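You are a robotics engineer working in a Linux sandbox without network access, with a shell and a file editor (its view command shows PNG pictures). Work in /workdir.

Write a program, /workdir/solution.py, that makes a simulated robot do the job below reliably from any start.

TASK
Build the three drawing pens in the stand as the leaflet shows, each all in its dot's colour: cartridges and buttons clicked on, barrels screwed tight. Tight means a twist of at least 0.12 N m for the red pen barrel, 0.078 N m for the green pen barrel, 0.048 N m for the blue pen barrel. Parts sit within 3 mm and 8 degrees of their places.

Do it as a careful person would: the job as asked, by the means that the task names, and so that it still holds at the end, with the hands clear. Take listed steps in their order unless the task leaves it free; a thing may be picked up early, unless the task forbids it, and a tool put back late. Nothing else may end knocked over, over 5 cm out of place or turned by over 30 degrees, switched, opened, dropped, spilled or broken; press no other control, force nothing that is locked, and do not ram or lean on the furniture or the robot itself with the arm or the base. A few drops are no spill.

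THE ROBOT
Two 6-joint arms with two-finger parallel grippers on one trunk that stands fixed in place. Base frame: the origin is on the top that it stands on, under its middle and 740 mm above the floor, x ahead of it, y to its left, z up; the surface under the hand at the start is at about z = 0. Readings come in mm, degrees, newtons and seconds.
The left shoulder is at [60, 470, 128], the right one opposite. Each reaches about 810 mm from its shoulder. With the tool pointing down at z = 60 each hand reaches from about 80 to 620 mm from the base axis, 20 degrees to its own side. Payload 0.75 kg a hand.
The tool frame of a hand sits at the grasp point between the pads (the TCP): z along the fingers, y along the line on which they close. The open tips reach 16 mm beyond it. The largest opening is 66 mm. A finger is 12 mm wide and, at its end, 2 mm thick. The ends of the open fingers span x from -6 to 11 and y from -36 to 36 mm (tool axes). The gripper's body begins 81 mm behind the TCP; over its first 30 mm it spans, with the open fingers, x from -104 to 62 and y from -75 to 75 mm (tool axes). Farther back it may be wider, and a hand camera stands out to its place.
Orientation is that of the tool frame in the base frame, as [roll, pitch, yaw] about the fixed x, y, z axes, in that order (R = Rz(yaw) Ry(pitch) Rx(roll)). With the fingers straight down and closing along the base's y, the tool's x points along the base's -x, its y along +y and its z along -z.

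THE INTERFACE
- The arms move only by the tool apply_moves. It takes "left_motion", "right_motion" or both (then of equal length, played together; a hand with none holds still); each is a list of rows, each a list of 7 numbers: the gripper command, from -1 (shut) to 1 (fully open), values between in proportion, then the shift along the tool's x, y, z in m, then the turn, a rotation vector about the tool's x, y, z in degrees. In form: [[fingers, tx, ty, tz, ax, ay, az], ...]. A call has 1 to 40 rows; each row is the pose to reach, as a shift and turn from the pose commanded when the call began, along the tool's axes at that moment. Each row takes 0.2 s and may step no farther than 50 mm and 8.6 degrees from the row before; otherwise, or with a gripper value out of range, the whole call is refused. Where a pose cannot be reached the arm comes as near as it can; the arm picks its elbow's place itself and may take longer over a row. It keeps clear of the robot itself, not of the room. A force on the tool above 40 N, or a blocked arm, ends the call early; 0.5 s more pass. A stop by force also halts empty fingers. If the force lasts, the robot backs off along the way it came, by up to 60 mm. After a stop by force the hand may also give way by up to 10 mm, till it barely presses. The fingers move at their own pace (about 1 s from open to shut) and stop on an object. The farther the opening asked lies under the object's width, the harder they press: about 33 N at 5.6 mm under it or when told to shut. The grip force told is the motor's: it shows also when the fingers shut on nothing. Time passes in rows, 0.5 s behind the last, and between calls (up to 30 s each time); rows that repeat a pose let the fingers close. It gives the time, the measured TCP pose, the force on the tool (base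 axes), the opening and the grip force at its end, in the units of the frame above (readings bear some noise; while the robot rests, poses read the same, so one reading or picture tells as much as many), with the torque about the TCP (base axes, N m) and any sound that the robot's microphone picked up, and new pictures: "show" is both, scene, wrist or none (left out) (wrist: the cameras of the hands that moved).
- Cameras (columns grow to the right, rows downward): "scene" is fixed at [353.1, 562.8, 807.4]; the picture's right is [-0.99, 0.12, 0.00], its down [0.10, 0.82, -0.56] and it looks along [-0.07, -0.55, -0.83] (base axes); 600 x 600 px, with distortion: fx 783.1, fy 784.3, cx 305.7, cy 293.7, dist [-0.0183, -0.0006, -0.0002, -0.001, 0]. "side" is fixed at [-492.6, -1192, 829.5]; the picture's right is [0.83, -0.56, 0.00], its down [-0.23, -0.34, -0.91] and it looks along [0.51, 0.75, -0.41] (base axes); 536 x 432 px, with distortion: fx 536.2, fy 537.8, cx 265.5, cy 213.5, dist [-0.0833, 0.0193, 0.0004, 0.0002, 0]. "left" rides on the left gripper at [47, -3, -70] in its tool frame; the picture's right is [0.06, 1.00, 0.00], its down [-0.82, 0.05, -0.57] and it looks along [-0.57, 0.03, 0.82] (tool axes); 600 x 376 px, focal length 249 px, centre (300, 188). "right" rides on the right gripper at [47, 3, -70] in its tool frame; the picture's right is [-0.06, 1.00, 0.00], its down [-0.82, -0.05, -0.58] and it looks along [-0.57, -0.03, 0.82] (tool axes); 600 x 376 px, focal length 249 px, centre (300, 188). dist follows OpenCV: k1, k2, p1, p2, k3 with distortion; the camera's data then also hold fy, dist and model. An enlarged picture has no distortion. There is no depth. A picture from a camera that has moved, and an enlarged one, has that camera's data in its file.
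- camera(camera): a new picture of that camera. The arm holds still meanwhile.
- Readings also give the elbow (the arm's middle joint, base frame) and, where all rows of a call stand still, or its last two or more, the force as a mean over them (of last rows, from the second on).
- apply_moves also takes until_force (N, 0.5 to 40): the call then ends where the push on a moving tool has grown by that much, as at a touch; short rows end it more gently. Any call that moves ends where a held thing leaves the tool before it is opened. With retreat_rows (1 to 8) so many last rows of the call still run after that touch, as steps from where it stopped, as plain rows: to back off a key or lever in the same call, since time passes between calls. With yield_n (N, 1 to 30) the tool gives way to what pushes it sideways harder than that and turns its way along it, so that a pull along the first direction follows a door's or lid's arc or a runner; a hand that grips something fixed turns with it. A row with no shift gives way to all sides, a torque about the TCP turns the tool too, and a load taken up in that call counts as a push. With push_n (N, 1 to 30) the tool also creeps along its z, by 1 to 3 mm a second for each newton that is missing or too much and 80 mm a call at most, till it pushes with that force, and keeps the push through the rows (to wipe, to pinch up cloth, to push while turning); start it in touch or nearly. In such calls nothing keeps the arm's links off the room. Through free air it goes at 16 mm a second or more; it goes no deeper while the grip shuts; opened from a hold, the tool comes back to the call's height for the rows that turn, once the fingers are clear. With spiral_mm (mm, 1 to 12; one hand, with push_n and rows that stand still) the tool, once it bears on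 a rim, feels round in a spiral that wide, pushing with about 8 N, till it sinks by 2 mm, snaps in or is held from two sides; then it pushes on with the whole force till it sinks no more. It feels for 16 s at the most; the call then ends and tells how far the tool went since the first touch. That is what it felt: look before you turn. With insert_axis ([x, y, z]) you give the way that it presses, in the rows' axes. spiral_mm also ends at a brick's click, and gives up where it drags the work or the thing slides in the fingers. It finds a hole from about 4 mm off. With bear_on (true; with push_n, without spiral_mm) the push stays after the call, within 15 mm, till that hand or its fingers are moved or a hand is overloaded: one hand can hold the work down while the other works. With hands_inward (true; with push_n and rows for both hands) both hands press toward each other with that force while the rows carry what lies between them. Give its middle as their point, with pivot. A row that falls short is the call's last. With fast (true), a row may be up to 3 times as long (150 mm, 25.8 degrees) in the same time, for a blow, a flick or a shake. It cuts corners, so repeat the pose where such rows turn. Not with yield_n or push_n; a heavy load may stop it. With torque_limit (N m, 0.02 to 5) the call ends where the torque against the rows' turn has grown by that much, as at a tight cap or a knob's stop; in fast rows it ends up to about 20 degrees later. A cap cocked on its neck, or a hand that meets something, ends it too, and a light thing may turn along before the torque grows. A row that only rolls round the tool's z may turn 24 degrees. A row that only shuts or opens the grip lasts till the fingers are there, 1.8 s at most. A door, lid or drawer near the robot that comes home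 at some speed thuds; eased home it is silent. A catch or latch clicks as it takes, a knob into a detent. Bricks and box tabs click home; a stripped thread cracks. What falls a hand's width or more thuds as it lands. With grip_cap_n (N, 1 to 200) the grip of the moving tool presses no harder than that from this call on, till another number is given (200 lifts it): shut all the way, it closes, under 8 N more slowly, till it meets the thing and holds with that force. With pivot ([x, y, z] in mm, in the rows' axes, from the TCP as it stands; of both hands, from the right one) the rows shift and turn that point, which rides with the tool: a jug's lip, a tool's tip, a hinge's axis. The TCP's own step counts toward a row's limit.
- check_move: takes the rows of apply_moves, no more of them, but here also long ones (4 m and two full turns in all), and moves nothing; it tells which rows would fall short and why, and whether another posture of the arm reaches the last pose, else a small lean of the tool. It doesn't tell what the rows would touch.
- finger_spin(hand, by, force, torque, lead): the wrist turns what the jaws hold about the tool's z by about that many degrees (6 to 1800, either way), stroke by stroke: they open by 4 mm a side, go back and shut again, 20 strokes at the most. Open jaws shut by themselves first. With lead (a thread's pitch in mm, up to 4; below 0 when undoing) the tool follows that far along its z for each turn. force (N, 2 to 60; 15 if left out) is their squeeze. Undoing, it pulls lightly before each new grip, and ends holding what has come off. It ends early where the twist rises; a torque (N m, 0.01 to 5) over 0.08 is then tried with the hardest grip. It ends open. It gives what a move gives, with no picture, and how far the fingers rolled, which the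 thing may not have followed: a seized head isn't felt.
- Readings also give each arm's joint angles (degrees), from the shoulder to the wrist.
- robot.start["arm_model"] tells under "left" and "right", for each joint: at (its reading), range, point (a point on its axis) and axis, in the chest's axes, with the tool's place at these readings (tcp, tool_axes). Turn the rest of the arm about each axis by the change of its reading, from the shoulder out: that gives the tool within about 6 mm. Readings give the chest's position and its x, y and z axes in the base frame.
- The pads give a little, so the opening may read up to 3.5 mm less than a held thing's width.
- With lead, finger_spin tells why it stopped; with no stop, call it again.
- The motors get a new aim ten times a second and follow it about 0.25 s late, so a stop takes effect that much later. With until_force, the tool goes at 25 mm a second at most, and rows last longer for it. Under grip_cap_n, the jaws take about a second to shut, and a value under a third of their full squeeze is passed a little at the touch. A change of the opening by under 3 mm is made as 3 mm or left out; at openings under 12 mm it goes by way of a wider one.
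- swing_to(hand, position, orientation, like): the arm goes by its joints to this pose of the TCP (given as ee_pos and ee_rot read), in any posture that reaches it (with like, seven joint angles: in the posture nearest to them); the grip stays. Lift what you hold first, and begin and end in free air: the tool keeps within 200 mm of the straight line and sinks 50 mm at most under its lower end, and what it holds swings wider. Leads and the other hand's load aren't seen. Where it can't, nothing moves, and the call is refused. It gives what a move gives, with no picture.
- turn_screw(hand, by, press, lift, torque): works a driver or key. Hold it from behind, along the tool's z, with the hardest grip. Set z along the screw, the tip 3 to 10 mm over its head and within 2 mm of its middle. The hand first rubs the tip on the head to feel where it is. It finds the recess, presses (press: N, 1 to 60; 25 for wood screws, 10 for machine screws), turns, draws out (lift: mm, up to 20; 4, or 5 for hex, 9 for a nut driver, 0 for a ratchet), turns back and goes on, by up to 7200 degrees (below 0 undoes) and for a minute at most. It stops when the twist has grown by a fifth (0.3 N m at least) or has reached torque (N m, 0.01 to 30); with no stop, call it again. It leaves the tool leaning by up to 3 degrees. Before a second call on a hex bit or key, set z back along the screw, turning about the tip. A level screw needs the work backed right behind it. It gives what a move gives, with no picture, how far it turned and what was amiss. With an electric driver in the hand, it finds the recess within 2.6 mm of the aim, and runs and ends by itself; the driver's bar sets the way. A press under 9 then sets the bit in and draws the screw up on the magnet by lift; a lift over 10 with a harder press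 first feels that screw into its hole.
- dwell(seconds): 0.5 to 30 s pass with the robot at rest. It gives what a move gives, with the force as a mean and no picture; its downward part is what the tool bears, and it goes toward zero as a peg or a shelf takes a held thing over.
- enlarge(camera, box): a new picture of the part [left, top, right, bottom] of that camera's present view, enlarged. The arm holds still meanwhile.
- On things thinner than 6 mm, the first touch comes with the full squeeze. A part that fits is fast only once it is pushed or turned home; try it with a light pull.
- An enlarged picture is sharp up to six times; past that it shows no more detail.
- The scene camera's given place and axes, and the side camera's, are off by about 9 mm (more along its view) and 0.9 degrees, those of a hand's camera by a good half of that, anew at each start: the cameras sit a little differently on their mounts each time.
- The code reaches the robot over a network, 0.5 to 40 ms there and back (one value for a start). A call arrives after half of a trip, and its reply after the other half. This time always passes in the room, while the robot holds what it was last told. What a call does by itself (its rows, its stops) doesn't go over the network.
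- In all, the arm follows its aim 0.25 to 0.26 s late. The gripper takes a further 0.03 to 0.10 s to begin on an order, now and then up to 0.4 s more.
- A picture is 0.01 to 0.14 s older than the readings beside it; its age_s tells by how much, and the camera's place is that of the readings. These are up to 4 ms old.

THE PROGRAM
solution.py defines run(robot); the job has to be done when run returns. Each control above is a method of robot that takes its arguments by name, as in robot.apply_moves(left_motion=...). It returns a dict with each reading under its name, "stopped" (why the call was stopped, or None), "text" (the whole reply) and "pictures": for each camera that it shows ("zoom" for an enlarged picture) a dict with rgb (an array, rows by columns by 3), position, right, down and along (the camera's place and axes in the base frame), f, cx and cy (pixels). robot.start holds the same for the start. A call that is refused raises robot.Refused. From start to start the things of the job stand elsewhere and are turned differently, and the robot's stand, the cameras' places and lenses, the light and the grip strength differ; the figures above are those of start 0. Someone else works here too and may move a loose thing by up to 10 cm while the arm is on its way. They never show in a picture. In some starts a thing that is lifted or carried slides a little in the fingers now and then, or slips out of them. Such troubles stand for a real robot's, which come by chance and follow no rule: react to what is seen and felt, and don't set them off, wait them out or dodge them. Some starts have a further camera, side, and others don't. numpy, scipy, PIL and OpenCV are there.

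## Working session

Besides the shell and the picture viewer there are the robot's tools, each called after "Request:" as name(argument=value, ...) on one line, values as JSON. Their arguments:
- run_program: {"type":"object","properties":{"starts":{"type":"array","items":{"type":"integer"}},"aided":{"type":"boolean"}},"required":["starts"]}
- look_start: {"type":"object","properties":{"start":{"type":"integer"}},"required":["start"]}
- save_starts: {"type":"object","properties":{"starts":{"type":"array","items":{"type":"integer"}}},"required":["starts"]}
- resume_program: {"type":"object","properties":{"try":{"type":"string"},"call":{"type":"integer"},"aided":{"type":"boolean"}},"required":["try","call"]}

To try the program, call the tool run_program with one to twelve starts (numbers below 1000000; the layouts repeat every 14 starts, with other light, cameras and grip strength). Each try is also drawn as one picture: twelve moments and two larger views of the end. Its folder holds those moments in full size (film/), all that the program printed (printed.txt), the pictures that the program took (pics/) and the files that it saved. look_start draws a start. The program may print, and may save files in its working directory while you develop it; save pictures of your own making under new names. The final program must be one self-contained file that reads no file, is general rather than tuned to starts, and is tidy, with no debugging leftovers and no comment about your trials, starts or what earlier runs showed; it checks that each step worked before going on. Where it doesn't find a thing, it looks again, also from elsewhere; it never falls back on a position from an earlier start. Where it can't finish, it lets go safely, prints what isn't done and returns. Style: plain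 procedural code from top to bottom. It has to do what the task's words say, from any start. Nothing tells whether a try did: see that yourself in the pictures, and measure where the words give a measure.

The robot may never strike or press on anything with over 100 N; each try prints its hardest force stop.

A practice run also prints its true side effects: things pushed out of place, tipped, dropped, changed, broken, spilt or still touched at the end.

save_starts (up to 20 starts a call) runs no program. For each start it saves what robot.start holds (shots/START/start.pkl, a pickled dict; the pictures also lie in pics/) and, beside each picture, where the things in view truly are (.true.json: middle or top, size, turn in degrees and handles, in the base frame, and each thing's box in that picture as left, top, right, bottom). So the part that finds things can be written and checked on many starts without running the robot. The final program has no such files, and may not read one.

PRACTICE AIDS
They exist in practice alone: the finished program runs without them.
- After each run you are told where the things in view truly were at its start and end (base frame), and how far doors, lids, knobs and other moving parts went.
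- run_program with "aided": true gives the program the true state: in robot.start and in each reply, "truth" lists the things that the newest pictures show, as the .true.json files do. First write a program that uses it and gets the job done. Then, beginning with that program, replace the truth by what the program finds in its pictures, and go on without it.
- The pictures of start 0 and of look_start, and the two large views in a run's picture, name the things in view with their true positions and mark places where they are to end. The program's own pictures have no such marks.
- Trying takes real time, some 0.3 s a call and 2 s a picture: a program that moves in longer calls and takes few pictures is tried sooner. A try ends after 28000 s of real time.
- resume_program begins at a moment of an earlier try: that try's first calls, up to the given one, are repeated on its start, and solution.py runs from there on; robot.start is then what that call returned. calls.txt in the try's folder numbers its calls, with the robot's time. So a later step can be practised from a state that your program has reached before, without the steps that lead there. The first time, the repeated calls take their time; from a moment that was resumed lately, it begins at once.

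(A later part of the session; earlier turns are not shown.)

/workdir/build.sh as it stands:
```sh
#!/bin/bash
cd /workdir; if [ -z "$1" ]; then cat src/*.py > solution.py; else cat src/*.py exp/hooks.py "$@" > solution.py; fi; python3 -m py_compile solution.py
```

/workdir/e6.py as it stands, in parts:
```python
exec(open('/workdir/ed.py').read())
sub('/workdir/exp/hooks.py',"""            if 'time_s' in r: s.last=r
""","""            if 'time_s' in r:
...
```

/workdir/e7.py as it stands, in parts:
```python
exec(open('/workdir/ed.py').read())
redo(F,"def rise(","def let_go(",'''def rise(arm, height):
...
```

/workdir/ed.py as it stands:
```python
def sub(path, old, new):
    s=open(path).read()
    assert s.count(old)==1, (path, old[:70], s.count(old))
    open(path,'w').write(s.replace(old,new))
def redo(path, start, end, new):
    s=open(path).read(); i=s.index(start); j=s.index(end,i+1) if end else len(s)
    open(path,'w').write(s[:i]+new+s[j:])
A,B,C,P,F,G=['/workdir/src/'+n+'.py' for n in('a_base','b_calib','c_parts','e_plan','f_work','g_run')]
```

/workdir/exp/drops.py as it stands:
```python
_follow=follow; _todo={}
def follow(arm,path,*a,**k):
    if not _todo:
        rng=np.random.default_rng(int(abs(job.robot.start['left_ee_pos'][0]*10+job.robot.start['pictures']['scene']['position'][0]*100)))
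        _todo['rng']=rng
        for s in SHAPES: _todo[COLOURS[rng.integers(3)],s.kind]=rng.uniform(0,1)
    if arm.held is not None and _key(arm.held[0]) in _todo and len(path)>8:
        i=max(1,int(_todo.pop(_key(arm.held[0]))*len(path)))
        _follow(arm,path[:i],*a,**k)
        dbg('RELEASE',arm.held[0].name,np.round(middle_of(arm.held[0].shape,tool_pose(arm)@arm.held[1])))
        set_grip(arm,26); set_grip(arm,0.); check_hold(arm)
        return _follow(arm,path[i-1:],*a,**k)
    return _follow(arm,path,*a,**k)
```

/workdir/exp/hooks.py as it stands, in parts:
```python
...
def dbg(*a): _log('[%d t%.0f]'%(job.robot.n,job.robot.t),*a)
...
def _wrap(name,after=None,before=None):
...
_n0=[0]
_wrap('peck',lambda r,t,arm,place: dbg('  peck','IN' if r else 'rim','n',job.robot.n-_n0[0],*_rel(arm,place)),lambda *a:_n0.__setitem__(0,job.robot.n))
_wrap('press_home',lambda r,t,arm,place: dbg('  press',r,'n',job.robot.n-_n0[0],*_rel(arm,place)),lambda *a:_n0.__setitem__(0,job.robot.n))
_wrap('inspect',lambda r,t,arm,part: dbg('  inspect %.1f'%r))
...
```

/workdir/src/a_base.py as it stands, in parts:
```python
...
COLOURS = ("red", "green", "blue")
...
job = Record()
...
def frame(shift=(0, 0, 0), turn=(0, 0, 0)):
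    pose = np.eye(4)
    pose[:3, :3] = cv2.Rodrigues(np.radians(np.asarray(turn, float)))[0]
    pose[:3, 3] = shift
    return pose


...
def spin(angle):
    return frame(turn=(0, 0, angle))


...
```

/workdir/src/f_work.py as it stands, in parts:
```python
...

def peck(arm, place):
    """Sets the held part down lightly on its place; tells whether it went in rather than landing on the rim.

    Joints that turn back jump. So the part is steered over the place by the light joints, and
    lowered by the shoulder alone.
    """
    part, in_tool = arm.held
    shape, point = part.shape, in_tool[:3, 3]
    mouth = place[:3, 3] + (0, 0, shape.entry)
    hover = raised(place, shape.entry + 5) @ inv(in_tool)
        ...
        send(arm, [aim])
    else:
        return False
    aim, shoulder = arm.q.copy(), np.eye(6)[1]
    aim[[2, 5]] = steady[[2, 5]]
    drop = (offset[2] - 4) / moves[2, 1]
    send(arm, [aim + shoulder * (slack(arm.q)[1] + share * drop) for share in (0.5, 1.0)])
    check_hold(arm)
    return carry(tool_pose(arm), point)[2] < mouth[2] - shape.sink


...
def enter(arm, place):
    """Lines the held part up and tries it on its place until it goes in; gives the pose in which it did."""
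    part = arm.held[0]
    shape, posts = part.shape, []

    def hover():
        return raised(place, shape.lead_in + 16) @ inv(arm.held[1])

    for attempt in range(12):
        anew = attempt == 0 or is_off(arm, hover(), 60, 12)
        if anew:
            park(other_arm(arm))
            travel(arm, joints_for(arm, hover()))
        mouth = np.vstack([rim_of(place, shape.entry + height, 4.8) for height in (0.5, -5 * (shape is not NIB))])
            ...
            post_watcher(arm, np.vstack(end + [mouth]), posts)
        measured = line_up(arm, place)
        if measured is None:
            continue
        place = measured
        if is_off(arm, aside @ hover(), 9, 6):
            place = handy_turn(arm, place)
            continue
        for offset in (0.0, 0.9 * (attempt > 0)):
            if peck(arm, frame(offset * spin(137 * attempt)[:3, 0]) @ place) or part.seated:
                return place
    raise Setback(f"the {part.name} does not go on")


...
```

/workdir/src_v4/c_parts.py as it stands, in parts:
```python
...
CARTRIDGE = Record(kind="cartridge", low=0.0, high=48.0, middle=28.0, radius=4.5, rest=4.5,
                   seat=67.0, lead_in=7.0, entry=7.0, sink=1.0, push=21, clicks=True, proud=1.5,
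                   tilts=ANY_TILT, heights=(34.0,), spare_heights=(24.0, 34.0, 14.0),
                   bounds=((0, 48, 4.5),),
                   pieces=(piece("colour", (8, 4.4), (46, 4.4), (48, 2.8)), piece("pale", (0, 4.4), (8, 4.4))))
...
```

```bash
cd /workdir && cat > tmp_e.py <<'E'
exec(open('/workdir/ed.py').read())
sub(F,'def peck(arm, place):\n    """Sets the held part down lightly on its place; tells whether it went in rather than landing on the rim.',
      'def peck(arm, place, sink):\n    """Sets the held part down lightly on its place; tells whether it sank in rather than landing on the rim.')
sub(F,"[2] < mouth[2] - shape.sink","[2] < mouth[2] - sink")
sub(F,'''    """Lines the held part up and tries it on its place until it goes in; gives the pose in which it did."""
''','''    """Lines the held part up and tries it on its place until it goes in; gives the pose in which it did.

    A cartridge sinks so little before it meets its catch that, after a few tries, less will do.
    """
''')
sub(F,'''        for offset in (0.0, 0.9 * (attempt > 0)):
            if peck(arm, frame(offset * spin(137 * attempt)[:3, 0]) @ place) or part.seated:
''','''        sink = shape.sink * (0.4 if shape is CARTRIDGE and attempt > 1 else 1.0)
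        for offset in (0.0, 0.9 * (attempt > 0)):
            if peck(arm, frame(offset * spin(137 * attempt)[:3, 0]) @ place, sink) or part.seated:
''')
sub('/workdir/exp/hooks.py',"_wrap('peck',lambda r,t,arm,place:","_wrap('peck',lambda r,t,arm,place,sink:")
sub('/workdir/exp/hooks.py',"dbg('  press',r,","dbg('  press',arm.held[0].seated,")
E
python3 tmp_e.py && cat > exp/rim.py <<'E'

_peck=peck; _rim={}
def peck(arm,place,sink):
    part=arm.held[0]
    if not _rim:
        rng=np.random.default_rng(int(abs(job.robot.start['left_ee_pos'][0]*10+job.robot.start['pictures']['scene']['position'][0]*100))+5)
        _rim.update(rng=rng,todo={COLOURS[i] for i in rng.permutation(3)[:2]})
    if part.shape is CARTRIDGE and part.colour in _rim['todo']:
        _rim['todo'].discard(part.colour); a=_rim['rng'].uniform(0,360); d=_rim['rng'].uniform(1.2,2.5)
        place[:3,3]+=d*spin(a)[:3,0]; _rim['off']=d*spin(a)[:3,0]
        _peck(arm,place,sink); dbg('FALSE IN',round(a),round(d,1)); return True
    return _peck(arm,place,sink)
_press_home=press_home
def press_home(arm,place):
    return _press_home(arm,frame(_rim.pop('off',np.zeros(3)))@place)
E
./build.sh exp/full.py exp/drops.py exp/rim.py && awk 'length>120' src/*.py
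```

```text
(no output)
```

Request:
run_program(starts=[97,98,99,100,101,102,103,104,106,107,108,109], aided=true)

```text
start 97: the program ran to its end; ended at 1724 s after 886 calls; force stops 0; side effects: none; picture: runs/041_start97/film.png
truly, at the start (base frame, mm): red nib unit middle [377.0, 169.0, 20.0], turned -31.0 degrees; green nib unit middle [278.0, -96.0, 20.0], turned -131.0 degrees; blue nib unit middle [205.0, 300.0, 20.0], turned 123.0 degrees; red ink cartridge middle [345.0, 210.0, 40.0], turned -90.0 degrees; red pen barrel middle [345.0, -130.0, 55.0], turned -90.0 degrees; red end button middle [147.0, -249.0, 20.0], turned 15.0 degrees; green ink cartridge middle [345.0, 320.0, 40.0], turned -90.0 degrees; green pen barrel middle [345.0, -185.0, 55.0], turned -90.0 degrees; green end button middle [403.0, -122.0, 20.0], turned -43.0 degrees; blue ink cartridge middle [345.0, 265.0, 40.0], turned -90.0 degrees; blue pen barrel middle [345.0, -240.0, 55.0], turned -90.0 degrees; blue end button middle [250.0, -283.0, 20.0], turned -65.0 degrees; pen stand middle [295.0, 40.0, 30.0], turned -90.0 degrees; pen parts board middle [295.0, 40.0, 19.0], turned -90.0 degrees
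truly, at the end (base frame, mm): red nib unit middle [303.0, 100.0, 47.0], turned -153.0 degrees; green nib unit middle [303.0, 40.0, 47.0], turned 28.0 degrees; blue nib unit middle [303.0, -20.0, 47.0], turned -33.0 degrees; red ink cartridge middle [303.0, 100.0, 91.0], turned -113.0 degrees; red pen barrel middle [303.0, 100.0, 100.0], turned 134.0 degrees; red end button middle [303.0, 100.0, 141.0], turned -149.0 degrees; green ink cartridge middle [303.0, 40.0, 91.0], turned -7.0 degrees; green pen barrel middle [303.0, 40.0, 100.0], turned 82.0 degrees; green end button middle [303.0, 40.0, 141.0], turned 88.0 degrees; blue ink cartridge middle [303.0, -20.0, 91.0], turned 144.0 degrees; blue pen barrel middle [303.0, -20.0, 100.0], turned 137.0 degrees; blue end button middle [303.0, -20.0, 141.0], turned 156.0 degrees
the red nib unit left the fingers
the green cartridge left the fingers
the red barrel left the fingers
the blue button left the fingers
All three pens are built.

start 98: the program ran to its end; ended at 1988 s after 1048 calls; force stops 0; side effects: none; picture: runs/041_start98/film.png
truly, at the start (base frame, mm): red nib unit middle [450.0, 75.0, 20.0], turned 11.0 degrees; green nib unit middle [465.0, 19.0, 20.0], turned 137.0 degrees; blue nib unit middle [239.0, 184.0, 20.0], turned 83.0 degrees; red ink cartridge middle [395.0, 210.0, 40.0], turned -90.0 degrees; red pen barrel middle [395.0, -130.0, 55.0], turned -90.0 degrees; red end button middle [470.0, -221.0, 20.0], turned 113.0 degrees; green ink cartridge middle [395.0, 320.0, 40.0], turned -90.0 degrees; green pen barrel middle [395.0, -185.0, 55.0], turned -90.0 degrees; green end button middle [395.0, -101.0, 20.0], turned 107.0 degrees; blue ink cartridge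 middle [395.0, 265.0, 40.0], turned -90.0 degrees; blue pen barrel middle [395.0, -240.0, 55.0], turned -90.0 degrees; blue end button middle [432.0, -294.0, 20.0], turned 47.0 degrees; pen stand middle [345.0, 40.0, 30.0], turned -90.0 degrees; pen parts board middle [345.0, 40.0, 19.0], turned -90.0 degrees
truly, at the end (base frame, mm): red nib unit middle [353.0, 100.0, 47.0], turned -91.0 degrees; green nib unit middle [352.0, 40.0, 47.0], turned -92.0 degrees; blue nib unit middle [352.0, -20.0, 47.0], turned -33.0 degrees; red ink cartridge middle [353.0, 100.0, 91.0], turned -119.0 degrees; red pen barrel middle [353.0, 100.0, 100.0], turned 177.0 degrees; red end button middle [353.0, 100.0, 141.0], turned -80.0 degrees; green ink cartridge middle [352.0, 40.0, 91.0], turned -120.0 degrees; green pen barrel middle [352.0, 40.0, 100.0], turned 33.0 degrees; green end button middle [352.0, 40.0, 141.0], turned 69.0 degrees; blue ink cartridge middle [352.0, -20.0, 91.0], turned -5.0 degrees; blue pen barrel middle [352.0, -20.0, 100.0], turned 44.0 degrees; blue end button middle [352.0, -20.0, 141.0], turned -163.0 degrees
the red nib unit left the fingers
the red cartridge left the fingers
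the blue barrel left the fingers
the red button left the fingers
the red button cannot be taken the right way
All three pens are built.

start 99: the program ran to its end; ended at 1979 s after 1005 calls; force stops 1, the hardest at 45 N; side effects: none; picture: runs/041_start99/film.png
truly, at the start (base frame, mm): red nib unit middle [389.0, 254.0, 20.0], turned -163.0 degrees; green nib unit middle [424.0, 36.0, 20.0], turned -122.0 degrees; blue nib unit middle [337.0, 396.0, 8.0], turned -124.0 degrees; red ink cartridge middle [345.0, 210.0, 40.0], turned -90.0 degrees; red pen barrel middle [345.0, -130.0, 55.0], turned -90.0 degrees; red end button middle [387.0, -243.0, 20.0], turned 93.0 degrees; green ink cartridge middle [345.0, 320.0, 40.0], turned -90.0 degrees; green pen barrel middle [345.0, -185.0, 55.0], turned -90.0 degrees; green end button middle [366.0, -34.0, 20.0], turned 45.0 degrees; blue ink cartridge middle [345.0, 265.0, 40.0], turned -90.0 degrees; blue pen barrel middle [345.0, -240.0, 55.0], turned -90.0 degrees; blue end button middle [205.0, -112.0, 20.0], turned 12.0 degrees; pen stand middle [295.0, 40.0, 30.0], turned -90.0 degrees
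truly, at the end (base frame, mm): red nib unit middle [303.0, 100.0, 47.0], turned -152.0 degrees; green nib unit middle [303.0, 40.0, 47.0], turned 28.0 degrees; blue nib unit middle [302.0, -20.0, 47.0], turned 147.0 degrees; red ink cartridge middle [303.0, 100.0, 91.0], turned -33.0 degrees; red pen barrel middle [303.0, 100.0, 100.0], turned 156.0 degrees; red end button middle [303.0, 100.0, 141.0], turned -106.0 degrees; green ink cartridge middle [303.0, 40.0, 91.0], turned -122.0 degrees; green pen barrel middle [303.0, 40.0, 100.0], turned -92.0 degrees; green end button middle [303.0, 40.0, 141.0], turned -37.0 degrees; blue ink cartridge middle [302.0, -20.0, 91.0], turned 126.0 degrees; blue pen barrel middle [302.0, -20.0, 100.0], turned -169.0 degrees; blue end button middle [302.0, -20.0, 141.0], turned 1.0 degrees
the left arm was stopped: stopped in row 1 (left hand): the force on the tool passed its limit at 45 N (the readings are from after the stop); the commanded pose is now the measured one
the blue nib unit left the fingers
the red cartridge left the fingers
the green barrel left the fingers
the green barrel cannot be taken the right way
the green button left the fingers
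All three pens are built.

start 100: the program ran to its end; ended at 1948 s after 1014 calls; force stops 0; side effects: none; picture: runs/041_start100/film.png
truly, at the start (base frame, mm): red nib unit middle [432.0, 145.0, 20.0], turned -61.0 degrees; green nib unit middle [444.0, -8.0, 20.0], turned -51.0 degrees; blue nib unit middle [358.0, 292.0, 20.0], turned -102.0 degrees; red ink cartridge middle [395.0, 210.0, 40.0], turned -90.0 degrees; red pen barrel middle [395.0, -130.0, 55.0], turned -90.0 degrees; red end button middle [438.0, -284.0, 20.0], turned -98.0 degrees; green ink cartridge middle [395.0, 320.0, 40.0], turned -90.0 degrees; green pen barrel middle [395.0, -185.0, 55.0], turned -90.0 degrees; green end button middle [448.0, -54.0, 20.0], turned -60.0 degrees; blue ink cartridge middle [395.0, 265.0, 40.0], turned -90.0 degrees; blue pen barrel middle [395.0, -240.0, 55.0], turned -90.0 degrees; blue end button middle [349.0, -242.0, 20.0], turned -50.0 degrees; pen stand middle [345.0, 40.0, 30.0], turned -90.0 degrees; pen parts board middle [345.0, 40.0, 19.0], turned -90.0 degrees; drawing pen set leaflet middle [610.0, 40.0, 133.0], turned -90.0 degrees
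truly, at the end (base frame, mm): red nib unit middle [352.0, 101.0, 47.0], turned 88.0 degrees; green nib unit middle [352.0, 41.0, 47.0], turned -93.0 degrees; blue nib unit middle [352.0, -19.0, 47.0], turned -33.0 degrees; red ink cartridge middle [352.0, 101.0, 91.0], turned -101.0 degrees; red pen barrel middle [352.0, 101.0, 100.0], turned -129.0 degrees; red end button middle [352.0, 101.0, 141.0], turned 172.0 degrees; green ink cartridge middle [352.0, 41.0, 91.0], turned -29.0 degrees; green pen barrel middle [352.0, 41.0, 100.0], turned -174.0 degrees; green end button middle [352.0, 41.0, 141.0], turned -46.0 degrees; blue ink cartridge middle [352.0, -19.0, 91.0], turned 127.0 degrees; blue pen barrel middle [352.0, -19.0, 100.0], turned 157.0 degrees; blue end button middle [352.0, -19.0, 141.0], turned -149.0 degrees
the green nib unit left the fingers
the green cartridge left the fingers
the red barrel left the fingers
the green button left the fingers
All three pens are built.

start 101: the program ran to its end; ended at 1632 s after 895 calls; force stops 0; side effects: none; picture: runs/041_start101/film.png
truly, at the start (base frame, mm): red nib unit middle [416.0, 100.0, 20.0], turned 135.0 degrees; green nib unit middle [339.0, 174.0, 20.0], turned 11.0 degrees; blue nib unit middle [222.0, 320.0, 20.0], turned 57.0 degrees; red ink cartridge middle [395.0, 210.0, 40.0], turned -90.0 degrees; red pen barrel middle [395.0, -130.0, 55.0], turned -90.0 degrees; red end button middle [413.0, -286.0, 20.0], turned 52.0 degrees; green ink cartridge middle [395.0, 320.0, 40.0], turned -90.0 degrees; green pen barrel middle [395.0, -185.0, 55.0], turned -90.0 degrees; green end button middle [337.0, -171.0, 20.0], turned -13.0 degrees; blue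 ink cartridge middle [395.0, 265.0, 40.0], turned -90.0 degrees; blue pen barrel middle [395.0, -240.0, 55.0], turned -90.0 degrees; blue end button middle [237.0, -260.0, 20.0], turned -31.0 degrees; pen stand middle [345.0, 40.0, 30.0], turned -90.0 degrees; pen parts board middle [345.0, 40.0, 19.0], turned -90.0 degrees
truly, at the end (base frame, mm): red nib unit middle [352.0, 101.0, 47.0], turned -92.0 degrees; green nib unit middle [352.0, 41.0, 47.0], turned 27.0 degrees; blue nib unit middle [352.0, -19.0, 47.0], turned -94.0 degrees; red ink cartridge middle [352.0, 101.0, 91.0], turned 104.0 degrees; red pen barrel middle [352.0, 101.0, 100.0], turned -147.0 degrees; red end button middle [352.0, 101.0, 141.0], turned -6.0 degrees; green ink cartridge middle [352.0, 41.0, 91.0], turned -144.0 degrees; green pen barrel middle [352.0, 41.0, 100.0], turned 25.0 degrees; green end button middle [352.0, 41.0, 141.0], turned -124.0 degrees; blue ink cartridge middle [352.0, -19.0, 91.0], turned 136.0 degrees; blue pen barrel middle [352.0, -19.0, 100.0], turned 146.0 degrees; blue end button middle [352.0, -19.0, 141.0], turned -123.0 degrees
the red nib unit left the fingers
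the red cartridge left the fingers
the green barrel left the fingers
the blue button left the fingers
All three pens are built.

start 102: the program ran to its end; ended at 1479 s after 795 calls; force stops 0; side effects: none; picture: runs/041_start102/film.png
truly, at the start (base frame, mm): red nib unit middle [350.0, 223.0, 20.0], turned -5.0 degrees; green nib unit middle [424.0, 237.0, 20.0], turned -105.0 degrees; blue nib unit middle [363.0, 330.0, 20.0], turned 47.0 degrees; red ink cartridge middle [395.0, 210.0, 40.0], turned -90.0 degrees; red pen barrel middle [395.0, -130.0, 55.0], turned -90.0 degrees; red end button middle [236.0, -217.0, 20.0], turned 10.0 degrees; green ink cartridge middle [395.0, 320.0, 40.0], turned -90.0 degrees; green pen barrel middle [395.0, -185.0, 55.0], turned -90.0 degrees; green end button middle [412.0, 71.0, 20.0], turned 78.0 degrees; blue ink cartridge middle [395.0, 265.0, 40.0], turned -90.0 degrees; blue pen barrel middle [395.0, -240.0, 55.0], turned -90.0 degrees; blue end button middle [412.0, -289.0, 20.0], turned 96.0 degrees; pen stand middle [345.0, 40.0, 30.0], turned -90.0 degrees; pen parts board middle [345.0, 40.0, 19.0], turned -90.0 degrees
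truly, at the end (base frame, mm): red nib unit middle [353.0, 100.0, 47.0], turned -150.0 degrees; green nib unit middle [353.0, 40.0, 47.0], turned -32.0 degrees; blue nib unit middle [353.0, -20.0, 47.0], turned -30.0 degrees; red ink cartridge middle [353.0, 100.0, 91.0], turned -99.0 degrees; red pen barrel middle [513.0, -3.0, 7.0], turned 1.0 degrees; red end button middle [236.0, -217.0, 20.0], turned 10.0 degrees; green ink cartridge middle [353.0, 40.0, 91.0], turned -122.0 degrees; green pen barrel middle [353.0, 40.0, 100.0], turned 35.0 degrees; green end button middle [353.0, 40.0, 141.0], turned 127.0 degrees; blue ink cartridge middle [353.0, -20.0, 91.0], turned -103.0 degrees; blue pen barrel middle [353.0, -20.0, 100.0], turned 60.0 degrees; blue end button middle [353.0, -20.0, 141.0], turned -114.0 degrees
the green nib unit left the fingers
the blue cartridge left the fingers
the red barrel left the fingers
no hand gets at the red barrel
no hand gets at the red barrel
no hand gets at the red barrel
no hand gets at the red barrel
Not built in: red barrel, red button

start 103: the program ran to its end; ended at 1579 s after 845 calls; force stops 0; side effects: none; picture: runs/041_start103/film.png
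truly, at the start (base frame, mm): red nib unit middle [388.0, 34.0, 20.0], turned -1.0 degrees; green nib unit middle [286.0, 217.0, 20.0], turned -142.0 degrees; blue nib unit middle [233.0, 356.0, 20.0], turned 148.0 degrees; red ink cartridge middle [345.0, 210.0, 40.0], turned -90.0 degrees; red pen barrel middle [345.0, -130.0, 55.0], turned -90.0 degrees; red end button middle [430.0, -255.0, 20.0], turned -173.0 degrees; green ink cartridge middle [345.0, 320.0, 40.0], turned -90.0 degrees; green pen barrel middle [345.0, -185.0, 55.0], turned -90.0 degrees; green end button middle [294.0, 166.0, 20.0], turned -116.0 degrees; blue ink cartridge middle [345.0, 265.0, 40.0], turned -90.0 degrees; blue pen barrel middle [345.0, -240.0, 55.0], turned -90.0 degrees; blue end button middle [397.0, -198.0, 20.0], turned -90.0 degrees
truly, at the end (base frame, mm): red nib unit middle [303.0, 101.0, 47.0], turned -152.0 degrees; green nib unit middle [303.0, 41.0, 47.0], turned 27.0 degrees; blue nib unit middle [303.0, -19.0, 47.0], turned -93.0 degrees; red ink cartridge middle [303.0, 101.0, 91.0], turned -114.0 degrees; red pen barrel middle [303.0, 101.0, 100.0], turned 162.0 degrees; red end button middle [303.0, 101.0, 141.0], turned -51.0 degrees; green ink cartridge middle [303.0, 41.0, 91.0], turned -123.0 degrees; green pen barrel middle [303.0, 41.0, 100.0], turned 5.0 degrees; green end button middle [303.0, 41.0, 141.0], turned 113.0 degrees; blue ink cartridge middle [303.0, -19.0, 91.0], turned 84.0 degrees; blue pen barrel middle [303.0, -19.0, 100.0], turned 18.0 degrees; blue end button middle [303.0, -19.0, 141.0], turned 140.0 degrees
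the blue nib unit left the fingers
the blue cartridge left the fingers
the blue barrel left the fingers
the blue button left the fingers
All three pens are built.

start 104: the program ran to its end; ended at 1795 s after 906 calls; force stops 0; side effects: none; picture: runs/041_start104/film.png
truly, at the start (base frame, mm): red nib unit middle [369.0, 179.0, 20.0], turned -32.0 degrees; green nib unit middle [305.0, 162.0, 26.0], turned 60.0 degrees; blue nib unit middle [218.0, 338.0, 20.0], turned -47.0 degrees; red ink cartridge middle [395.0, 210.0, 40.0], turned -90.0 degrees; red pen barrel middle [395.0, -130.0, 55.0], turned -90.0 degrees; red end button middle [422.0, -197.0, 20.0], turned -174.0 degrees; green ink cartridge middle [395.0, 320.0, 40.0], turned -90.0 degrees; green pen barrel middle [395.0, -185.0, 55.0], turned -90.0 degrees; green end button middle [464.0, -16.0, 20.0], turned 88.0 degrees; blue ink cartridge middle [395.0, 265.0, 40.0], turned -90.0 degrees; blue pen barrel middle [395.0, -240.0, 55.0], turned -90.0 degrees; blue end button middle [197.0, -26.0, 20.0], turned 155.0 degrees
truly, at the end (base frame, mm): red nib unit middle [352.0, 100.0, 47.0], turned -151.0 degrees; green nib unit middle [352.0, 40.0, 47.0], turned 30.0 degrees; blue nib unit middle [352.0, -20.0, 47.0], turned -32.0 degrees; red ink cartridge middle [352.0, 100.0, 91.0], turned -122.0 degrees; red pen barrel middle [352.0, 100.0, 100.0], turned -149.0 degrees; red end button middle [352.0, 100.0, 141.0], turned 153.0 degrees; green ink cartridge middle [352.0, 40.0, 91.0], turned -123.0 degrees; green pen barrel middle [352.0, 40.0, 100.0], turned -171.0 degrees; green end button middle [352.0, 40.0, 141.0], turned 98.0 degrees; blue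 ink cartridge middle [352.0, -20.0, 91.0], turned 28.0 degrees; blue pen barrel middle [352.0, -20.0, 100.0], turned 162.0 degrees; blue end button middle [352.0, -20.0, 141.0], turned 25.0 degrees
the red nib unit left the fingers
the red cartridge left the fingers
the blue barrel left the fingers
the blue barrel is nowhere to be seen
the red button left the fingers
All three pens are built.

start 106: the program ran to its end; ended at 1605 s after 903 calls; force stops 0; side effects: none; picture: runs/041_start106/film.png
truly, at the start (base frame, mm): red nib unit middle [277.0, 109.0, 20.0], turned -87.0 degrees; green nib unit middle [461.0, 297.0, 20.0], turned -40.0 degrees; blue nib unit middle [196.0, 372.0, 20.0], turned -17.0 degrees; red ink cartridge middle [395.0, 260.0, 40.0], turned -90.0 degrees; red pen barrel middle [395.0, -80.0, 55.0], turned -90.0 degrees; red end button middle [209.0, -150.0, 20.0], turned 63.0 degrees; green ink cartridge middle [395.0, 370.0, 40.0], turned -90.0 degrees; green pen barrel middle [395.0, -135.0, 55.0], turned -90.0 degrees; green end button middle [493.0, 122.0, 20.0], turned 89.0 degrees; blue ink cartridge middle [395.0, 315.0, 40.0], turned -90.0 degrees; blue pen barrel middle [395.0, -190.0, 55.0], turned -90.0 degrees; blue end button middle [365.0, -264.0, 7.0], turned 179.0 degrees; pen stand middle [345.0, 90.0, 30.0], turned -90.0 degrees; pen parts board middle [345.0, 90.0, 19.0], turned -90.0 degrees; drawing pen set leaflet middle [610.0, 90.0, 133.0], turned -90.0 degrees
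truly, at the end (base frame, mm): red nib unit middle [352.0, 151.0, 47.0], turned -33.0 degrees; green nib unit middle [352.0, 91.0, 47.0], turned -153.0 degrees; blue nib unit middle [352.0, 31.0, 47.0], turned 29.0 degrees; red ink cartridge middle [352.0, 151.0, 91.0], turned -113.0 degrees; red pen barrel middle [352.0, 151.0, 100.0], turned 10.0 degrees; red end button middle [352.0, 151.0, 141.0], turned -177.0 degrees; green ink cartridge middle [352.0, 91.0, 91.0], turned -123.0 degrees; green pen barrel middle [352.0, 91.0, 100.0], turned -34.0 degrees; green end button middle [352.0, 91.0, 141.0], turned -147.0 degrees; blue ink cartridge middle [352.0, 31.0, 91.0], turned -112.0 degrees; blue pen barrel middle [352.0, 31.0, 100.0], turned -152.0 degrees; blue end button middle [352.0, 31.0, 141.0], turned -37.0 degrees
the red nib unit left the fingers
the red cartridge left the fingers
the green barrel left the fingers
the green button left the fingers
All three pens are built.

start 107: the program ran to its end; ended at 1887 s after 1232 calls; force stops 0; side effects: none; picture: runs/041_start107/film.png
truly, at the start (base frame, mm): red nib unit middle [472.0, 93.0, 20.0], turned -20.0 degrees; green nib unit middle [410.0, 145.0, 20.0], turned -59.0 degrees; blue nib unit middle [256.0, 78.0, 20.0], turned 162.0 degrees; red ink cartridge middle [395.0, 210.0, 40.0], turned -90.0 degrees; red pen barrel middle [395.0, -130.0, 55.0], turned -90.0 degrees; red end button middle [385.0, -296.0, 20.0], turned 77.0 degrees; green ink cartridge middle [395.0, 320.0, 40.0], turned -90.0 degrees; green pen barrel middle [395.0, -185.0, 55.0], turned -90.0 degrees; green end button middle [284.0, -101.0, 20.0], turned 83.0 degrees; blue ink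 cartridge middle [395.0, 265.0, 40.0], turned -90.0 degrees; blue pen barrel middle [395.0, -240.0, 55.0], turned -90.0 degrees; blue end button middle [257.0, -228.0, 20.0], turned 162.0 degrees; pen stand middle [345.0, 40.0, 30.0], turned -90.0 degrees; pen parts board middle [345.0, 40.0, 19.0], turned -90.0 degrees; drawing pen set leaflet middle [614.0, 9.0, 133.0], turned -89.0 degrees
truly, at the end (base frame, mm): red nib unit middle [353.0, 100.0, 47.0], turned -152.0 degrees; green nib unit middle [378.0, 6.0, 56.0], turned -143.0 degrees; blue nib unit middle [353.0, -20.0, 47.0], turned -33.0 degrees; red ink cartridge middle [353.0, 100.0, 91.0], turned -103.0 degrees; red pen barrel middle [353.0, 100.0, 100.0], turned -138.0 degrees; red end button middle [353.0, 100.0, 141.0], turned 8.0 degrees; green ink cartridge middle [250.0, 38.0, 36.0], turned -106.0 degrees; green pen barrel middle [395.0, -185.0, 55.0], turned -90.0 degrees; green end button middle [284.0, -101.0, 20.0], turned 83.0 degrees; blue ink cartridge middle [353.0, -20.0, 91.0], turned 29.0 degrees; blue pen barrel middle [353.0, -20.0, 100.0], turned 59.0 degrees; blue end button middle [353.0, -20.0, 141.0], turned -68.0 degrees
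the red nib unit left the fingers
the green cartridge does not go on
the blue cartridge left the fingers
the green cartridge does not go on
the green cartridge does not go on
the green cartridge does not go on
the green cartridge does not go on
Not built in: green cartridge, green barrel, green button

start 108: the program ran to its end; ended at 2134 s after 975 calls; force stops 0; side effects: none; picture: runs/041_start108/film.png
truly, at the start (base frame, mm): red nib unit middle [304.0, 177.0, 20.0], turned 167.0 degrees; green nib unit middle [279.0, 87.0, 20.0], turned -136.0 degrees; blue nib unit middle [431.0, 310.0, 20.0], turned 100.0 degrees; red ink cartridge middle [395.0, 210.0, 40.0], turned -90.0 degrees; red pen barrel middle [395.0, -130.0, 55.0], turned -90.0 degrees; red end button middle [459.0, -292.0, 20.0], turned -100.0 degrees; green ink cartridge middle [395.0, 320.0, 40.0], turned -90.0 degrees; green pen barrel middle [395.0, -185.0, 55.0], turned -90.0 degrees; green end button middle [457.0, 57.0, 20.0], turned 146.0 degrees; blue ink cartridge middle [395.0, 265.0, 40.0], turned -90.0 degrees; blue pen barrel middle [395.0, -240.0, 55.0], turned -90.0 degrees; blue end button middle [204.0, -167.0, 20.0], turned 161.0 degrees
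truly, at the end (base frame, mm): red nib unit middle [352.0, 101.0, 47.0], turned -152.0 degrees; green nib unit middle [353.0, 41.0, 47.0], turned 27.0 degrees; blue nib unit middle [249.0, -12.0, 20.0], turned -110.0 degrees; red ink cartridge middle [352.0, 101.0, 91.0], turned -103.0 degrees; red pen barrel middle [352.0, 101.0, 100.0], turned -6.0 degrees; red end button middle [352.0, 101.0, 141.0], turned -130.0 degrees; green ink cartridge middle [353.0, 41.0, 91.0], turned -110.0 degrees; green pen barrel middle [353.0, 41.0, 100.0], turned 62.0 degrees; green end button middle [353.0, 41.0, 141.0], turned -84.0 degrees; blue ink cartridge middle [395.0, 265.0, 40.0], turned -90.0 degrees; blue pen barrel middle [395.0, -240.0, 55.0], turned -90.0 degrees; blue end button middle [204.0, -167.0, 20.0], turned 162.0 degrees
the blue nib unit left the fingers
the blue nib unit is nowhere to be seen
the blue nib unit is nowhere to be seen
the blue nib unit is nowhere to be seen
the blue nib unit does not go on
the green cartridge left the fingers
the green barrel left the fingers
the red button left the fingers
Not built in: blue nib unit, blue cartridge, blue barrel, blue button

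start 109: the program ran to its end; ended at 1878 s after 1025 calls; force stops 0; side effects: none; picture: runs/041_start109/film.png
truly, at the start (base frame, mm): red nib unit middle [456.0, 100.0, 20.0], turned 168.0 degrees; green nib unit middle [351.0, -111.0, 20.0], turned 131.0 degrees; blue nib unit middle [458.0, 297.0, 20.0], turned -135.0 degrees; red ink cartridge middle [395.0, 210.0, 40.0], turned -90.0 degrees; red pen barrel middle [395.0, -130.0, 55.0], turned -90.0 degrees; red end button middle [228.0, -287.0, 20.0], turned 13.0 degrees; green ink cartridge middle [395.0, 320.0, 40.0], turned -90.0 degrees; green pen barrel middle [395.0, -185.0, 55.0], turned -90.0 degrees; green end button middle [277.0, -95.0, 20.0], turned -147.0 degrees; blue ink cartridge middle [395.0, 265.0, 40.0], turned -90.0 degrees; blue pen barrel middle [395.0, -240.0, 55.0], turned -90.0 degrees; blue end button middle [426.0, -276.0, 20.0], turned -73.0 degrees
truly, at the end (base frame, mm): red nib unit middle [353.0, 101.0, 47.0], turned -152.0 degrees; green nib unit middle [352.0, 41.0, 47.0], turned -153.0 degrees; blue nib unit middle [352.0, -19.0, 47.0], turned -153.0 degrees; red ink cartridge middle [353.0, 101.0, 91.0], turned -103.0 degrees; red pen barrel middle [353.0, 101.0, 100.0], turned -143.0 degrees; red end button middle [353.0, 101.0, 141.0], turned 103.0 degrees; green ink cartridge middle [352.0, 41.0, 91.0], turned 172.0 degrees; green pen barrel middle [352.0, 41.0, 100.0], turned 180.0 degrees; green end button middle [352.0, 41.0, 141.0], turned 133.0 degrees; blue ink cartridge middle [352.0, -19.0, 91.0], turned 118.0 degrees; blue pen barrel middle [352.0, -19.0, 100.0], turned 148.0 degrees; blue end button middle [352.0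, -19.0, 141.0], turned -153.0 degrees
the blue nib unit left the fingers
the green cartridge left the fingers
the green barrel left the fingers
the red button left the fingers
All three pens are built.
```

```bash
cd /workdir && echo 107; awk '/BEGIN green cartridge/{p=1} p{print} /SETBACK/{if(p)exit}' runs/041_start107/log.txt | sed 's/green //; s/mid \[[^]]*\] //' | cut -c1-170 | head -24; echo; grep -h -A1 "FALSE IN" runs/041_start*/log.txt | grep -v '^--' | sed 's/^ *\[[0-9]* t[0-9]*[^]]*\] *//' | cut -c1-50 | paste - - | cut -c1-90; echo 99; grep -B8 -A6 -m1 "force on the tool" runs/041_start99/log.txt | sed 's/mid \[[^]]*\] //' | cut -c1-170
```

```text
107
[302 t640] BEGIN cartridge
[302 t640] plan cartridge left build merit -0.0 tilt 0 q [-57.  36.  60.   2.  82.   2.] cpu 0.3
[307 t656]   rest cartridge o [ 50.6 279.6  15.6] ax [-0.   0.2] head 92 sc 90 sh [0.93 0.9 ] shift [-0.   0.   0.3 -0.7]
[312 t662] picked 7.4
[317 t680]   post [ 0.82  0.5  -0.27] dist 237 cpu 0.5
[322 t680]   pen nib unit o [ 7.9 -0.2 39. ] ax [0.7 0.4] head 34 sc 128 sh [0.83 0.87] shift [-0. -0. -0. -0.] [0.3, 0.3]
[322 t680]   hand cartridge o [13.1 -6.7 87.1] ax [ 0.1 -0.5] head -82 sc 99 sh [0.92 0.94] shift [0. 0. 0. 0.] cut [ 0.3  0.2  0.4  0.1 -0.1 -0. ] open 7.4
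[326 t684]   peck rim n 4 [ 1.2 -0.1  6.9] [-0.  -0.3]
[326 t684] FALSE IN 137 2.1
[334 t691]   press False n 8 [-0.9  3.8  1.9] [ 0.2 -0.7]
[342 t717]   post [ 0.82  0.5  -0.27] dist 237 cpu 0.5
[347 t718]   pen nib unit o [ 8.  -0.4 38.9] ax [-1.3  5.1] head 104 sc 0 sh [0.39 0.09] shift [-0. -0.  0.  0.] [0.3, 0.3]
[354 t720]   pen nib unit o [ 7.8  0.  39.2] ax [0.1 2.7] head 88 sc 0 sh [0.37 0.16] shift [-0.   0.   0.   0.1] [0.3, 0.3]
[361 t723]   pen nib unit o [ 7.8  0.1 39.4] ax [0.2 1.7] head 82 sc 0 sh [0.36 0.15] shift [-0.  -0.1 -0.1  0.1] [0.3, 0.3]
[364 t732]   post [ 0.17  0.91 -0.38] dist 237 cpu 0.5
[369 t732]   pen nib unit o [ 8.3 -0.3 38.2] ax [-1.9  4.1] head 115 sc 0 sh [0.39 0.09] shift [ 0. -0. -0.  0.] [0.3, 0.3]
[376 t735]   pen nib unit o [ 8.1 -0.1 39.1] ax [-1.6  4.5] head 109 sc 0 sh [0.41 0.11] shift [-0.1 -0.1  0.   0.1] [0.3, 0.3]
[383 t738]   pen nib unit o [ 7.8 -0.  39. ] ax [-1.2  4.6] head 104 sc 0 sh [0.39 0.12] shift [ 0. -0.  0.  0.] [0.3, 0.3]
[387 t750]   post [ 0.92  0.25 -0.29] dist 235 cpu 0.5
[392 t751]   pen nib unit o [ 8.3 -0.2 39. ] ax [-2.4  3.7] head 123 sc 0 sh [0.39 0.13] shift [ 0.  -0.1 -0.   0. ] [0.3, 0.3]
[399 t754]   pen nib unit o [ 7.6 -0.3 38.8] ax [0.4 4.6] head 85 sc 0 sh [0.41 0.12] shift [-0.  -0.1 -0.   0. ] [0.3, 0.3]
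[406 t756]   pen nib unit o [ 8.1 -0.1 39.2] ax [-1.9  4.4] head 113 sc 0 sh [0.36 0.15] shift [-0. -0.  0.  0.] [0.3, 0.3]
[409 t764]   post [ 0.46  0.74 -0.49] dist 237 cpu 0.5
[414 t765]   pen nib unit o [ 8.4 -0.4 38.4] ax [-2.   4.5] head 114 sc 0 sh [0.43 0.14] shift [-0.1 -0.1 -0.2  0. ] [0.3, 0.3]

FALSE IN 123 1.5	['heard: snap']
FALSE IN 35 2.4	press False n 8 [0.8 1.8 5.8] [-0.  -0.1]
FALSE IN 194 2.0	press False n 8 [0.1 0.5 3.8] [-0.1 -0.4]
FALSE IN 311 2.1	press False n 8 [0.5 0.2 6.9] [-0.3  0.1]
FALSE IN 74 2.0	press False n 8 [0.6 0.5 6. ] [-0.2 -0.1]
FALSE IN 350 1.4	['heard: snap']
FALSE IN 318 1.7	press False n 8 [ 1.  -1.1  5.1] [-0.3  0.1]
FALSE IN 122 2.3	['heard: snap']
FALSE IN 0 1.9	press False n 8 [-0.2  0.4  6.6] [-0.1 -0. ]
FALSE IN 39 1.8	press False n 8 [ 0.5 -0.   6.9] [-0.1  0.1]
FALSE IN 216 1.9	['heard: snap']
FALSE IN 167 1.2	press False n 8 [-0.2 -0.1  5.7] [-0.8 -0.5]
FALSE IN 137 2.1	press False n 8 [-0.9  3.8  1.9] [ 0.2 -0.7]
FALSE IN 171 1.4	['heard: snap']
FALSE IN 147 1.6	['heard: snap']
FALSE IN 54 1.8	press False n 8 [ 0.2 -0.   5.7] [-0.2 -0. ]
FALSE IN 127 1.5	press False n 8 [2.3 0.1 6.1] [-0.3  0.1]
FALSE IN 189 1.7	press False n 8 [ 0.4 -0.6  5. ] [-0.1  0.2]
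FALSE IN 141 2.2	['heard: snap']
FALSE IN 91 2.5	press False n 8 [1.  0.5 4.8] [-0.2  0. ]
FALSE IN 43 2.4	press False n 8 [0.5 0.2 6.2] [0. 0.]
FALSE IN 79 2.1	press False n 8 [-0.1  0.   6.3] [-0.2  0.1]
FALSE IN 246 2.0	press False n 8 [ 0.5 -0.1  6.4] [-0.3 -0. ]
FALSE IN 50 2.0	['heard: snap']
99
[176 t424]   peck IN n 6 [ 0.1 -0.2  3.2] [ 0.  -0.8]
[180 t428]   press False n 4 [-0.2 -0.5  0.8] [-0.6 -0.3]
[186 t432]   pen green nib unit o [ 8.2  0.  39.1] ax [-0.5  0.3] head 148 sc 106 sh [0.73 0.93] shift [-0.  -0.1  0.  -0. ] [0.3, 0.3]
[186 t432]   inspect 0.1
[186 t432] DONE green nib unit
[186 t432] BEGIN blue nib unit
[186 t432] plan blue nib unit left build merit -4.5 tilt 50 q [-76.  25. 102.  71.  36.  76.] cpu 0.0
[192 t452]   rest blue nib unit o [ 49.1 351.4   7.3] ax [-47.6  31.8] head 146 sc 198 sh [0.83 0.89] shift [-0.   0.   0.9  0.2]
   [201 t461 apply_moves] stopped in row 1 (left hand): the force on the tool passed its limit at 45 N (the readings are from after the  []
[201 t461] SETBACK in settle the left arm was stopped: stopped in row 1 (left hand): the force on the tool passed its limit at 45 N (the readings are from after the stop)
[201 t461] clear hand left
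[203 t465] clear hand right
[204 t466] BEGIN blue nib unit
[204 t466] plan blue nib unit left build merit -4.5 tilt 50 q [-76.  25. 102.  71.  36.  76.] cpu 0.0
[207 t468]   rest blue nib unit o [ 49.  351.2   7.5] ax [-47.6  31.9] head 146 sc 195 sh [0.8 0.9] shift [-0.   0.   0.6  0.1]
```

```bash
cd /workdir && echo 108; awk '/BEGIN blue nib/{p=1} p{print} /BEGIN red cartridge/{exit}' runs/041_start108/log.txt | sed 's/blue //; s/ o \[[^]]*\] / /' | cut -c1-150 | awk '!/ rest /||n++<22' | head -90
```

```text
108
[195 t452] BEGIN nib unit
[195 t452] plan nib unit left build merit -2.2 tilt 50 q [-69.  27. 100.  67.  30.  85.] cpu 0.0
[201 t474]   rest nib unit mid [ 86.7 266.8  19.8] ax [ 10.  -56.4] head -80 sc 176 sh [0.87 0.77] shift [-0.   0.   0.2 -0.1]
[208 t483] picked 15.8
[210 t496] RELEASE nib unit [ 13. -55.  98.]
[212 t499] SETBACK in finish the nib unit left the fingers
[212 t499] clear hand right
[213 t500] clear hand left
[216 t503] BEGIN nib unit
[219 t511]   rest nib unit mid [ -0.7 -64.1  55.5] ax [-51.8 -24.6] head -155 sc 10 sh [0.42] shift [-0. -0.]
[222 t516]   rest nib unit mid [ -2.9 -66.   55.6] ax [-44.4 -36.2] head -141 sc 29 sh [0.59] shift [0. 0.]
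[225 t522]   rest nib unit mid [ -4.8 -69.4  55.4] ax [-37.7 -43.1] head -131 sc 41 sh [0.62] shift [-0. -0.]
[232 t544]   rest nib unit mid [ -2.5 -62.   55.6] ax [-56.2  10.7] head 169 sc 11 sh [0.41] shift [-0.  0.]
[235 t549]   rest nib unit mid [  0.4 -63.7  55.2] ax [-54.  -19.2] head -160 sc 9 sh [0.37] shift [ 0. -0.]
[257 t630]   rest nib unit mid [ -0.5 -70.9  55.4] ax [ -8.3 -56.7] head -98 sc 27 sh [0.59] shift [0. 0.]
[260 t642] searched, missing ['nib unit']
[260 t642] SETBACK in finish the nib unit is nowhere to be seen
[260 t642] clear hand left
[261 t643] clear hand right
[262 t644] BEGIN nib unit
[266 t657]   rest nib unit mid [ -3.4 -67.7  55.4] ax [35.7 44.8] head 51 sc 14 sh [0.47] shift [ 0. -0.]
[269 t662]   rest nib unit mid [ -0.8 -73.5  55.7] ax [ -4.  -57.2] head -94 sc 12 sh [0.44] shift [0. 0.]
[272 t669]   rest nib unit mid [ -2.8 -66.1  55.6] ax [-44.5 -36.1] head -141 sc 22 sh [0.54] shift [0. 0.]
[279 t691]   rest nib unit mid [ -1.9 -62.2  55.4] ax [ 56.1 -11.4] head -12 sc 12 sh [0.43] shift [0. 0.]
[285 t709]   rest nib unit mid [  0.3 -62.1  55.3] ax [-29.6 -49. ] head -121 sc 9 sh [0.47] shift [-0. -0.] cut
[310 t819] searched, missing ['nib unit']
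[310 t819] SETBACK in finish the nib unit is nowhere to be seen
[310 t819] clear hand left
[311 t820] clear hand right
[312 t821] BEGIN nib unit
[317 t834]   rest nib unit mid [ -3.3 -67.5  55.5] ax [35.4 45. ] head 52 sc 13 sh [0.46] shift [ 0. -0.]
[320 t840]   rest nib unit mid [  0.3 -65.9  55.5] ax [12.9 55.8] head 77 sc 12 sh [0.43] shift [0. 0.]
[323 t847]   rest nib unit mid [ -2.9 -66.1  55.7] ax [-44.6 -35.9] head -141 sc 28 sh [0.58] shift [0. 0.]
[330 t871]   rest nib unit mid [ -4.3 -60.7  55.4] ax [-51.   26.1] head 153 sc 8 sh [0.36] shift [ 0. -0.]
[337 t892]   rest nib unit mid [ -0.3 -62.9  55.3] ax [30.8 48.3] head 57 sc 10 sh [0.5] shift [ 0. -0.] cut
[345 t917]   rest nib unit mid [ -2.9 -66.3  55.3] ax [37.6 43.2] head 49 sc 8 sh [0.41] shift [0. 0.] cut
[356 t959] searched, missing ['nib unit']
[356 t959] SETBACK in finish the nib unit is nowhere to be seen
[356 t959] clear hand left
[357 t960] clear hand right
[358 t960] BEGIN nib unit
[362 t973]   rest nib unit mid [ -3.4 -67.6  55.4] ax [-34.2 -46. ] head -127 sc 10 sh [0.42] shift [ 0. -0.]
[365 t979]   rest nib unit mid [  0.2 -65.9  55.6] ax [13.3 55.7] head 77 sc 12 sh [0.44] shift [-0.  0.]
[368 t986]   rest nib unit mid [ -2.8 -66.   55.7] ax [-44.6 -36. ] head -141 sc 25 sh [0.56] shift [ 0. -0.]
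[375 t1010]   rest nib unit mid [ -4.6 -60.8  55.5] ax [-51.   26.2] head 153 sc 9 sh [0.38] shift [0. 0.]
[396 t1093] searched, missing []
[396 t1093] plan nib unit right build merit -3.0 tilt 50 q [ 75.  50.  58. -49.  89. -65.] cpu 0.0
[437 t1220] searched, missing []
[437 t1220] plan nib unit right build merit -3.0 tilt 50 q [ 75.  50.  58. -49.  89. -65.] cpu 0.0
[452 t1247] picked 13.4
[457 t1266]   post [-0.6  -0.76 -0.26] dist 190 cpu 0.6
[460 t1267]   hand nib unit mid [  8.3 -59.4  86.9] ax [-10.    5.5] head 151 sc 4 sh [0.3  0.29] shift [-0.1 -0.4 -0.  -0. ] cut [-2.6  0.1 -9.6  1.4
[465 t1271]   hand nib unit mid [  6.7 -59.4  95.7] ax [-14.4  10.4] head 144 sc 4 sh [0.21 0.39] shift [ 0.2  0.  -0.  -0. ] cut [ -2.9   1.1   3.3  
[470 t1276]   hand nib unit mid [  7.2 -61.3  86.5] ax [-11.2   7. ] head 148 sc 4 sh [0.32 0.25] shift [ 0.  -0.3 -0.  -0. ] cut [-2.2  0.1 -6.3 -0.2
[473 t1286]   post [-0.19 -0.94 -0.28] dist 238 cpu 0.6
[476 t1287]   hand nib unit mid [  6.2 -60.3  98.6] ax [ 1.  -0.4] head -21 sc 3 sh [0.36 0.19] shift [0.3 0.1 0.  0. ] cut [ 1.1  1.3  0.1  0.3 -1.  
[481 t1292]   hand nib unit mid [  5.4 -62.4  92.5] ax [4.7 1. ] head 12 sc 4 sh [0.32 0.3 ] shift [ 0.2 -0.4 -0.   0. ] cut [ 2.   2.1  0.3  1.2 -4.4
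[486 t1296]   hand nib unit mid [  8.  -61.2  97.3] ax [12.1 -5.3] head -24 sc 3 sh [0.21 0.32] shift [-0.1 -0.3 -0.  -0. ] cut [  2.4  -1.2   4.6  -2
[489 t1306]   post [-0.38 -0.84 -0.38] dist 189 cpu 0.6
[492 t1307]   hand nib unit mid [  5.5 -58.8 100.2] ax [ 2.2 -0.6] head -15 sc 3 sh [0.27 0.29] shift [-0.1  0.1  0.  -0. ] cut [ 3.3  1.3  0.3  0.5 -
[497 t1312]   hand nib unit mid [  5.3 -60.   96.7] ax [ 2.7 -0.3] head -6 sc 3 sh [0.33 0.23] shift [ 0.  -0.7 -0.  -0.1] cut [ 2.9  1.5  0.1  0.7 -2
[502 t1316]   hand nib unit mid [  6.4 -60.5  86.3] ax [-11.1   7.2] head 147 sc 2 sh [0.33 0.18] shift [-0.1 -0.5 -0.  -0. ] cut [-1.2  0.2 -4.7  0.3
[505 t1322]   post [-0.49 -0.82 -0.29] dist 191 cpu 0.6
[508 t1323]   hand nib unit mid [ 10.3 -58.5  95.1] ax [ 1.2 -0.4] head -18 sc 6 sh [0.27 0.38] shift [-0.1 -0.1  0.  -0. ] cut [-1.1 -0.8 -3.3  0.5 -
[513 t1328]   hand nib unit mid [  7.  -59.5  82.9] ax [0.1 0.2] head 71 sc 4 sh [0.32 0.26] shift [ 0.2 -0.5 -0.1 -0. ] cut [  2.   -0.2 -12.    0.1 
[518 t1332]   hand nib unit mid [  5.9 -58.4  93.9] ax [10.5 -5.9] head -29 sc 3 sh [0.23 0.3 ] shift [-0.4  0.3 -0.   0. ] cut [  5.3  -0.8   0.4  -3
[518 t1332] SETBACK in finish the nib unit does not go on
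[518 t1332] clear hand left
[520 t1337] clear hand right
[531 t1364] put down [-84.66 -53.76  19.5 ]
[531 t1364] BEGIN red cartridge
```

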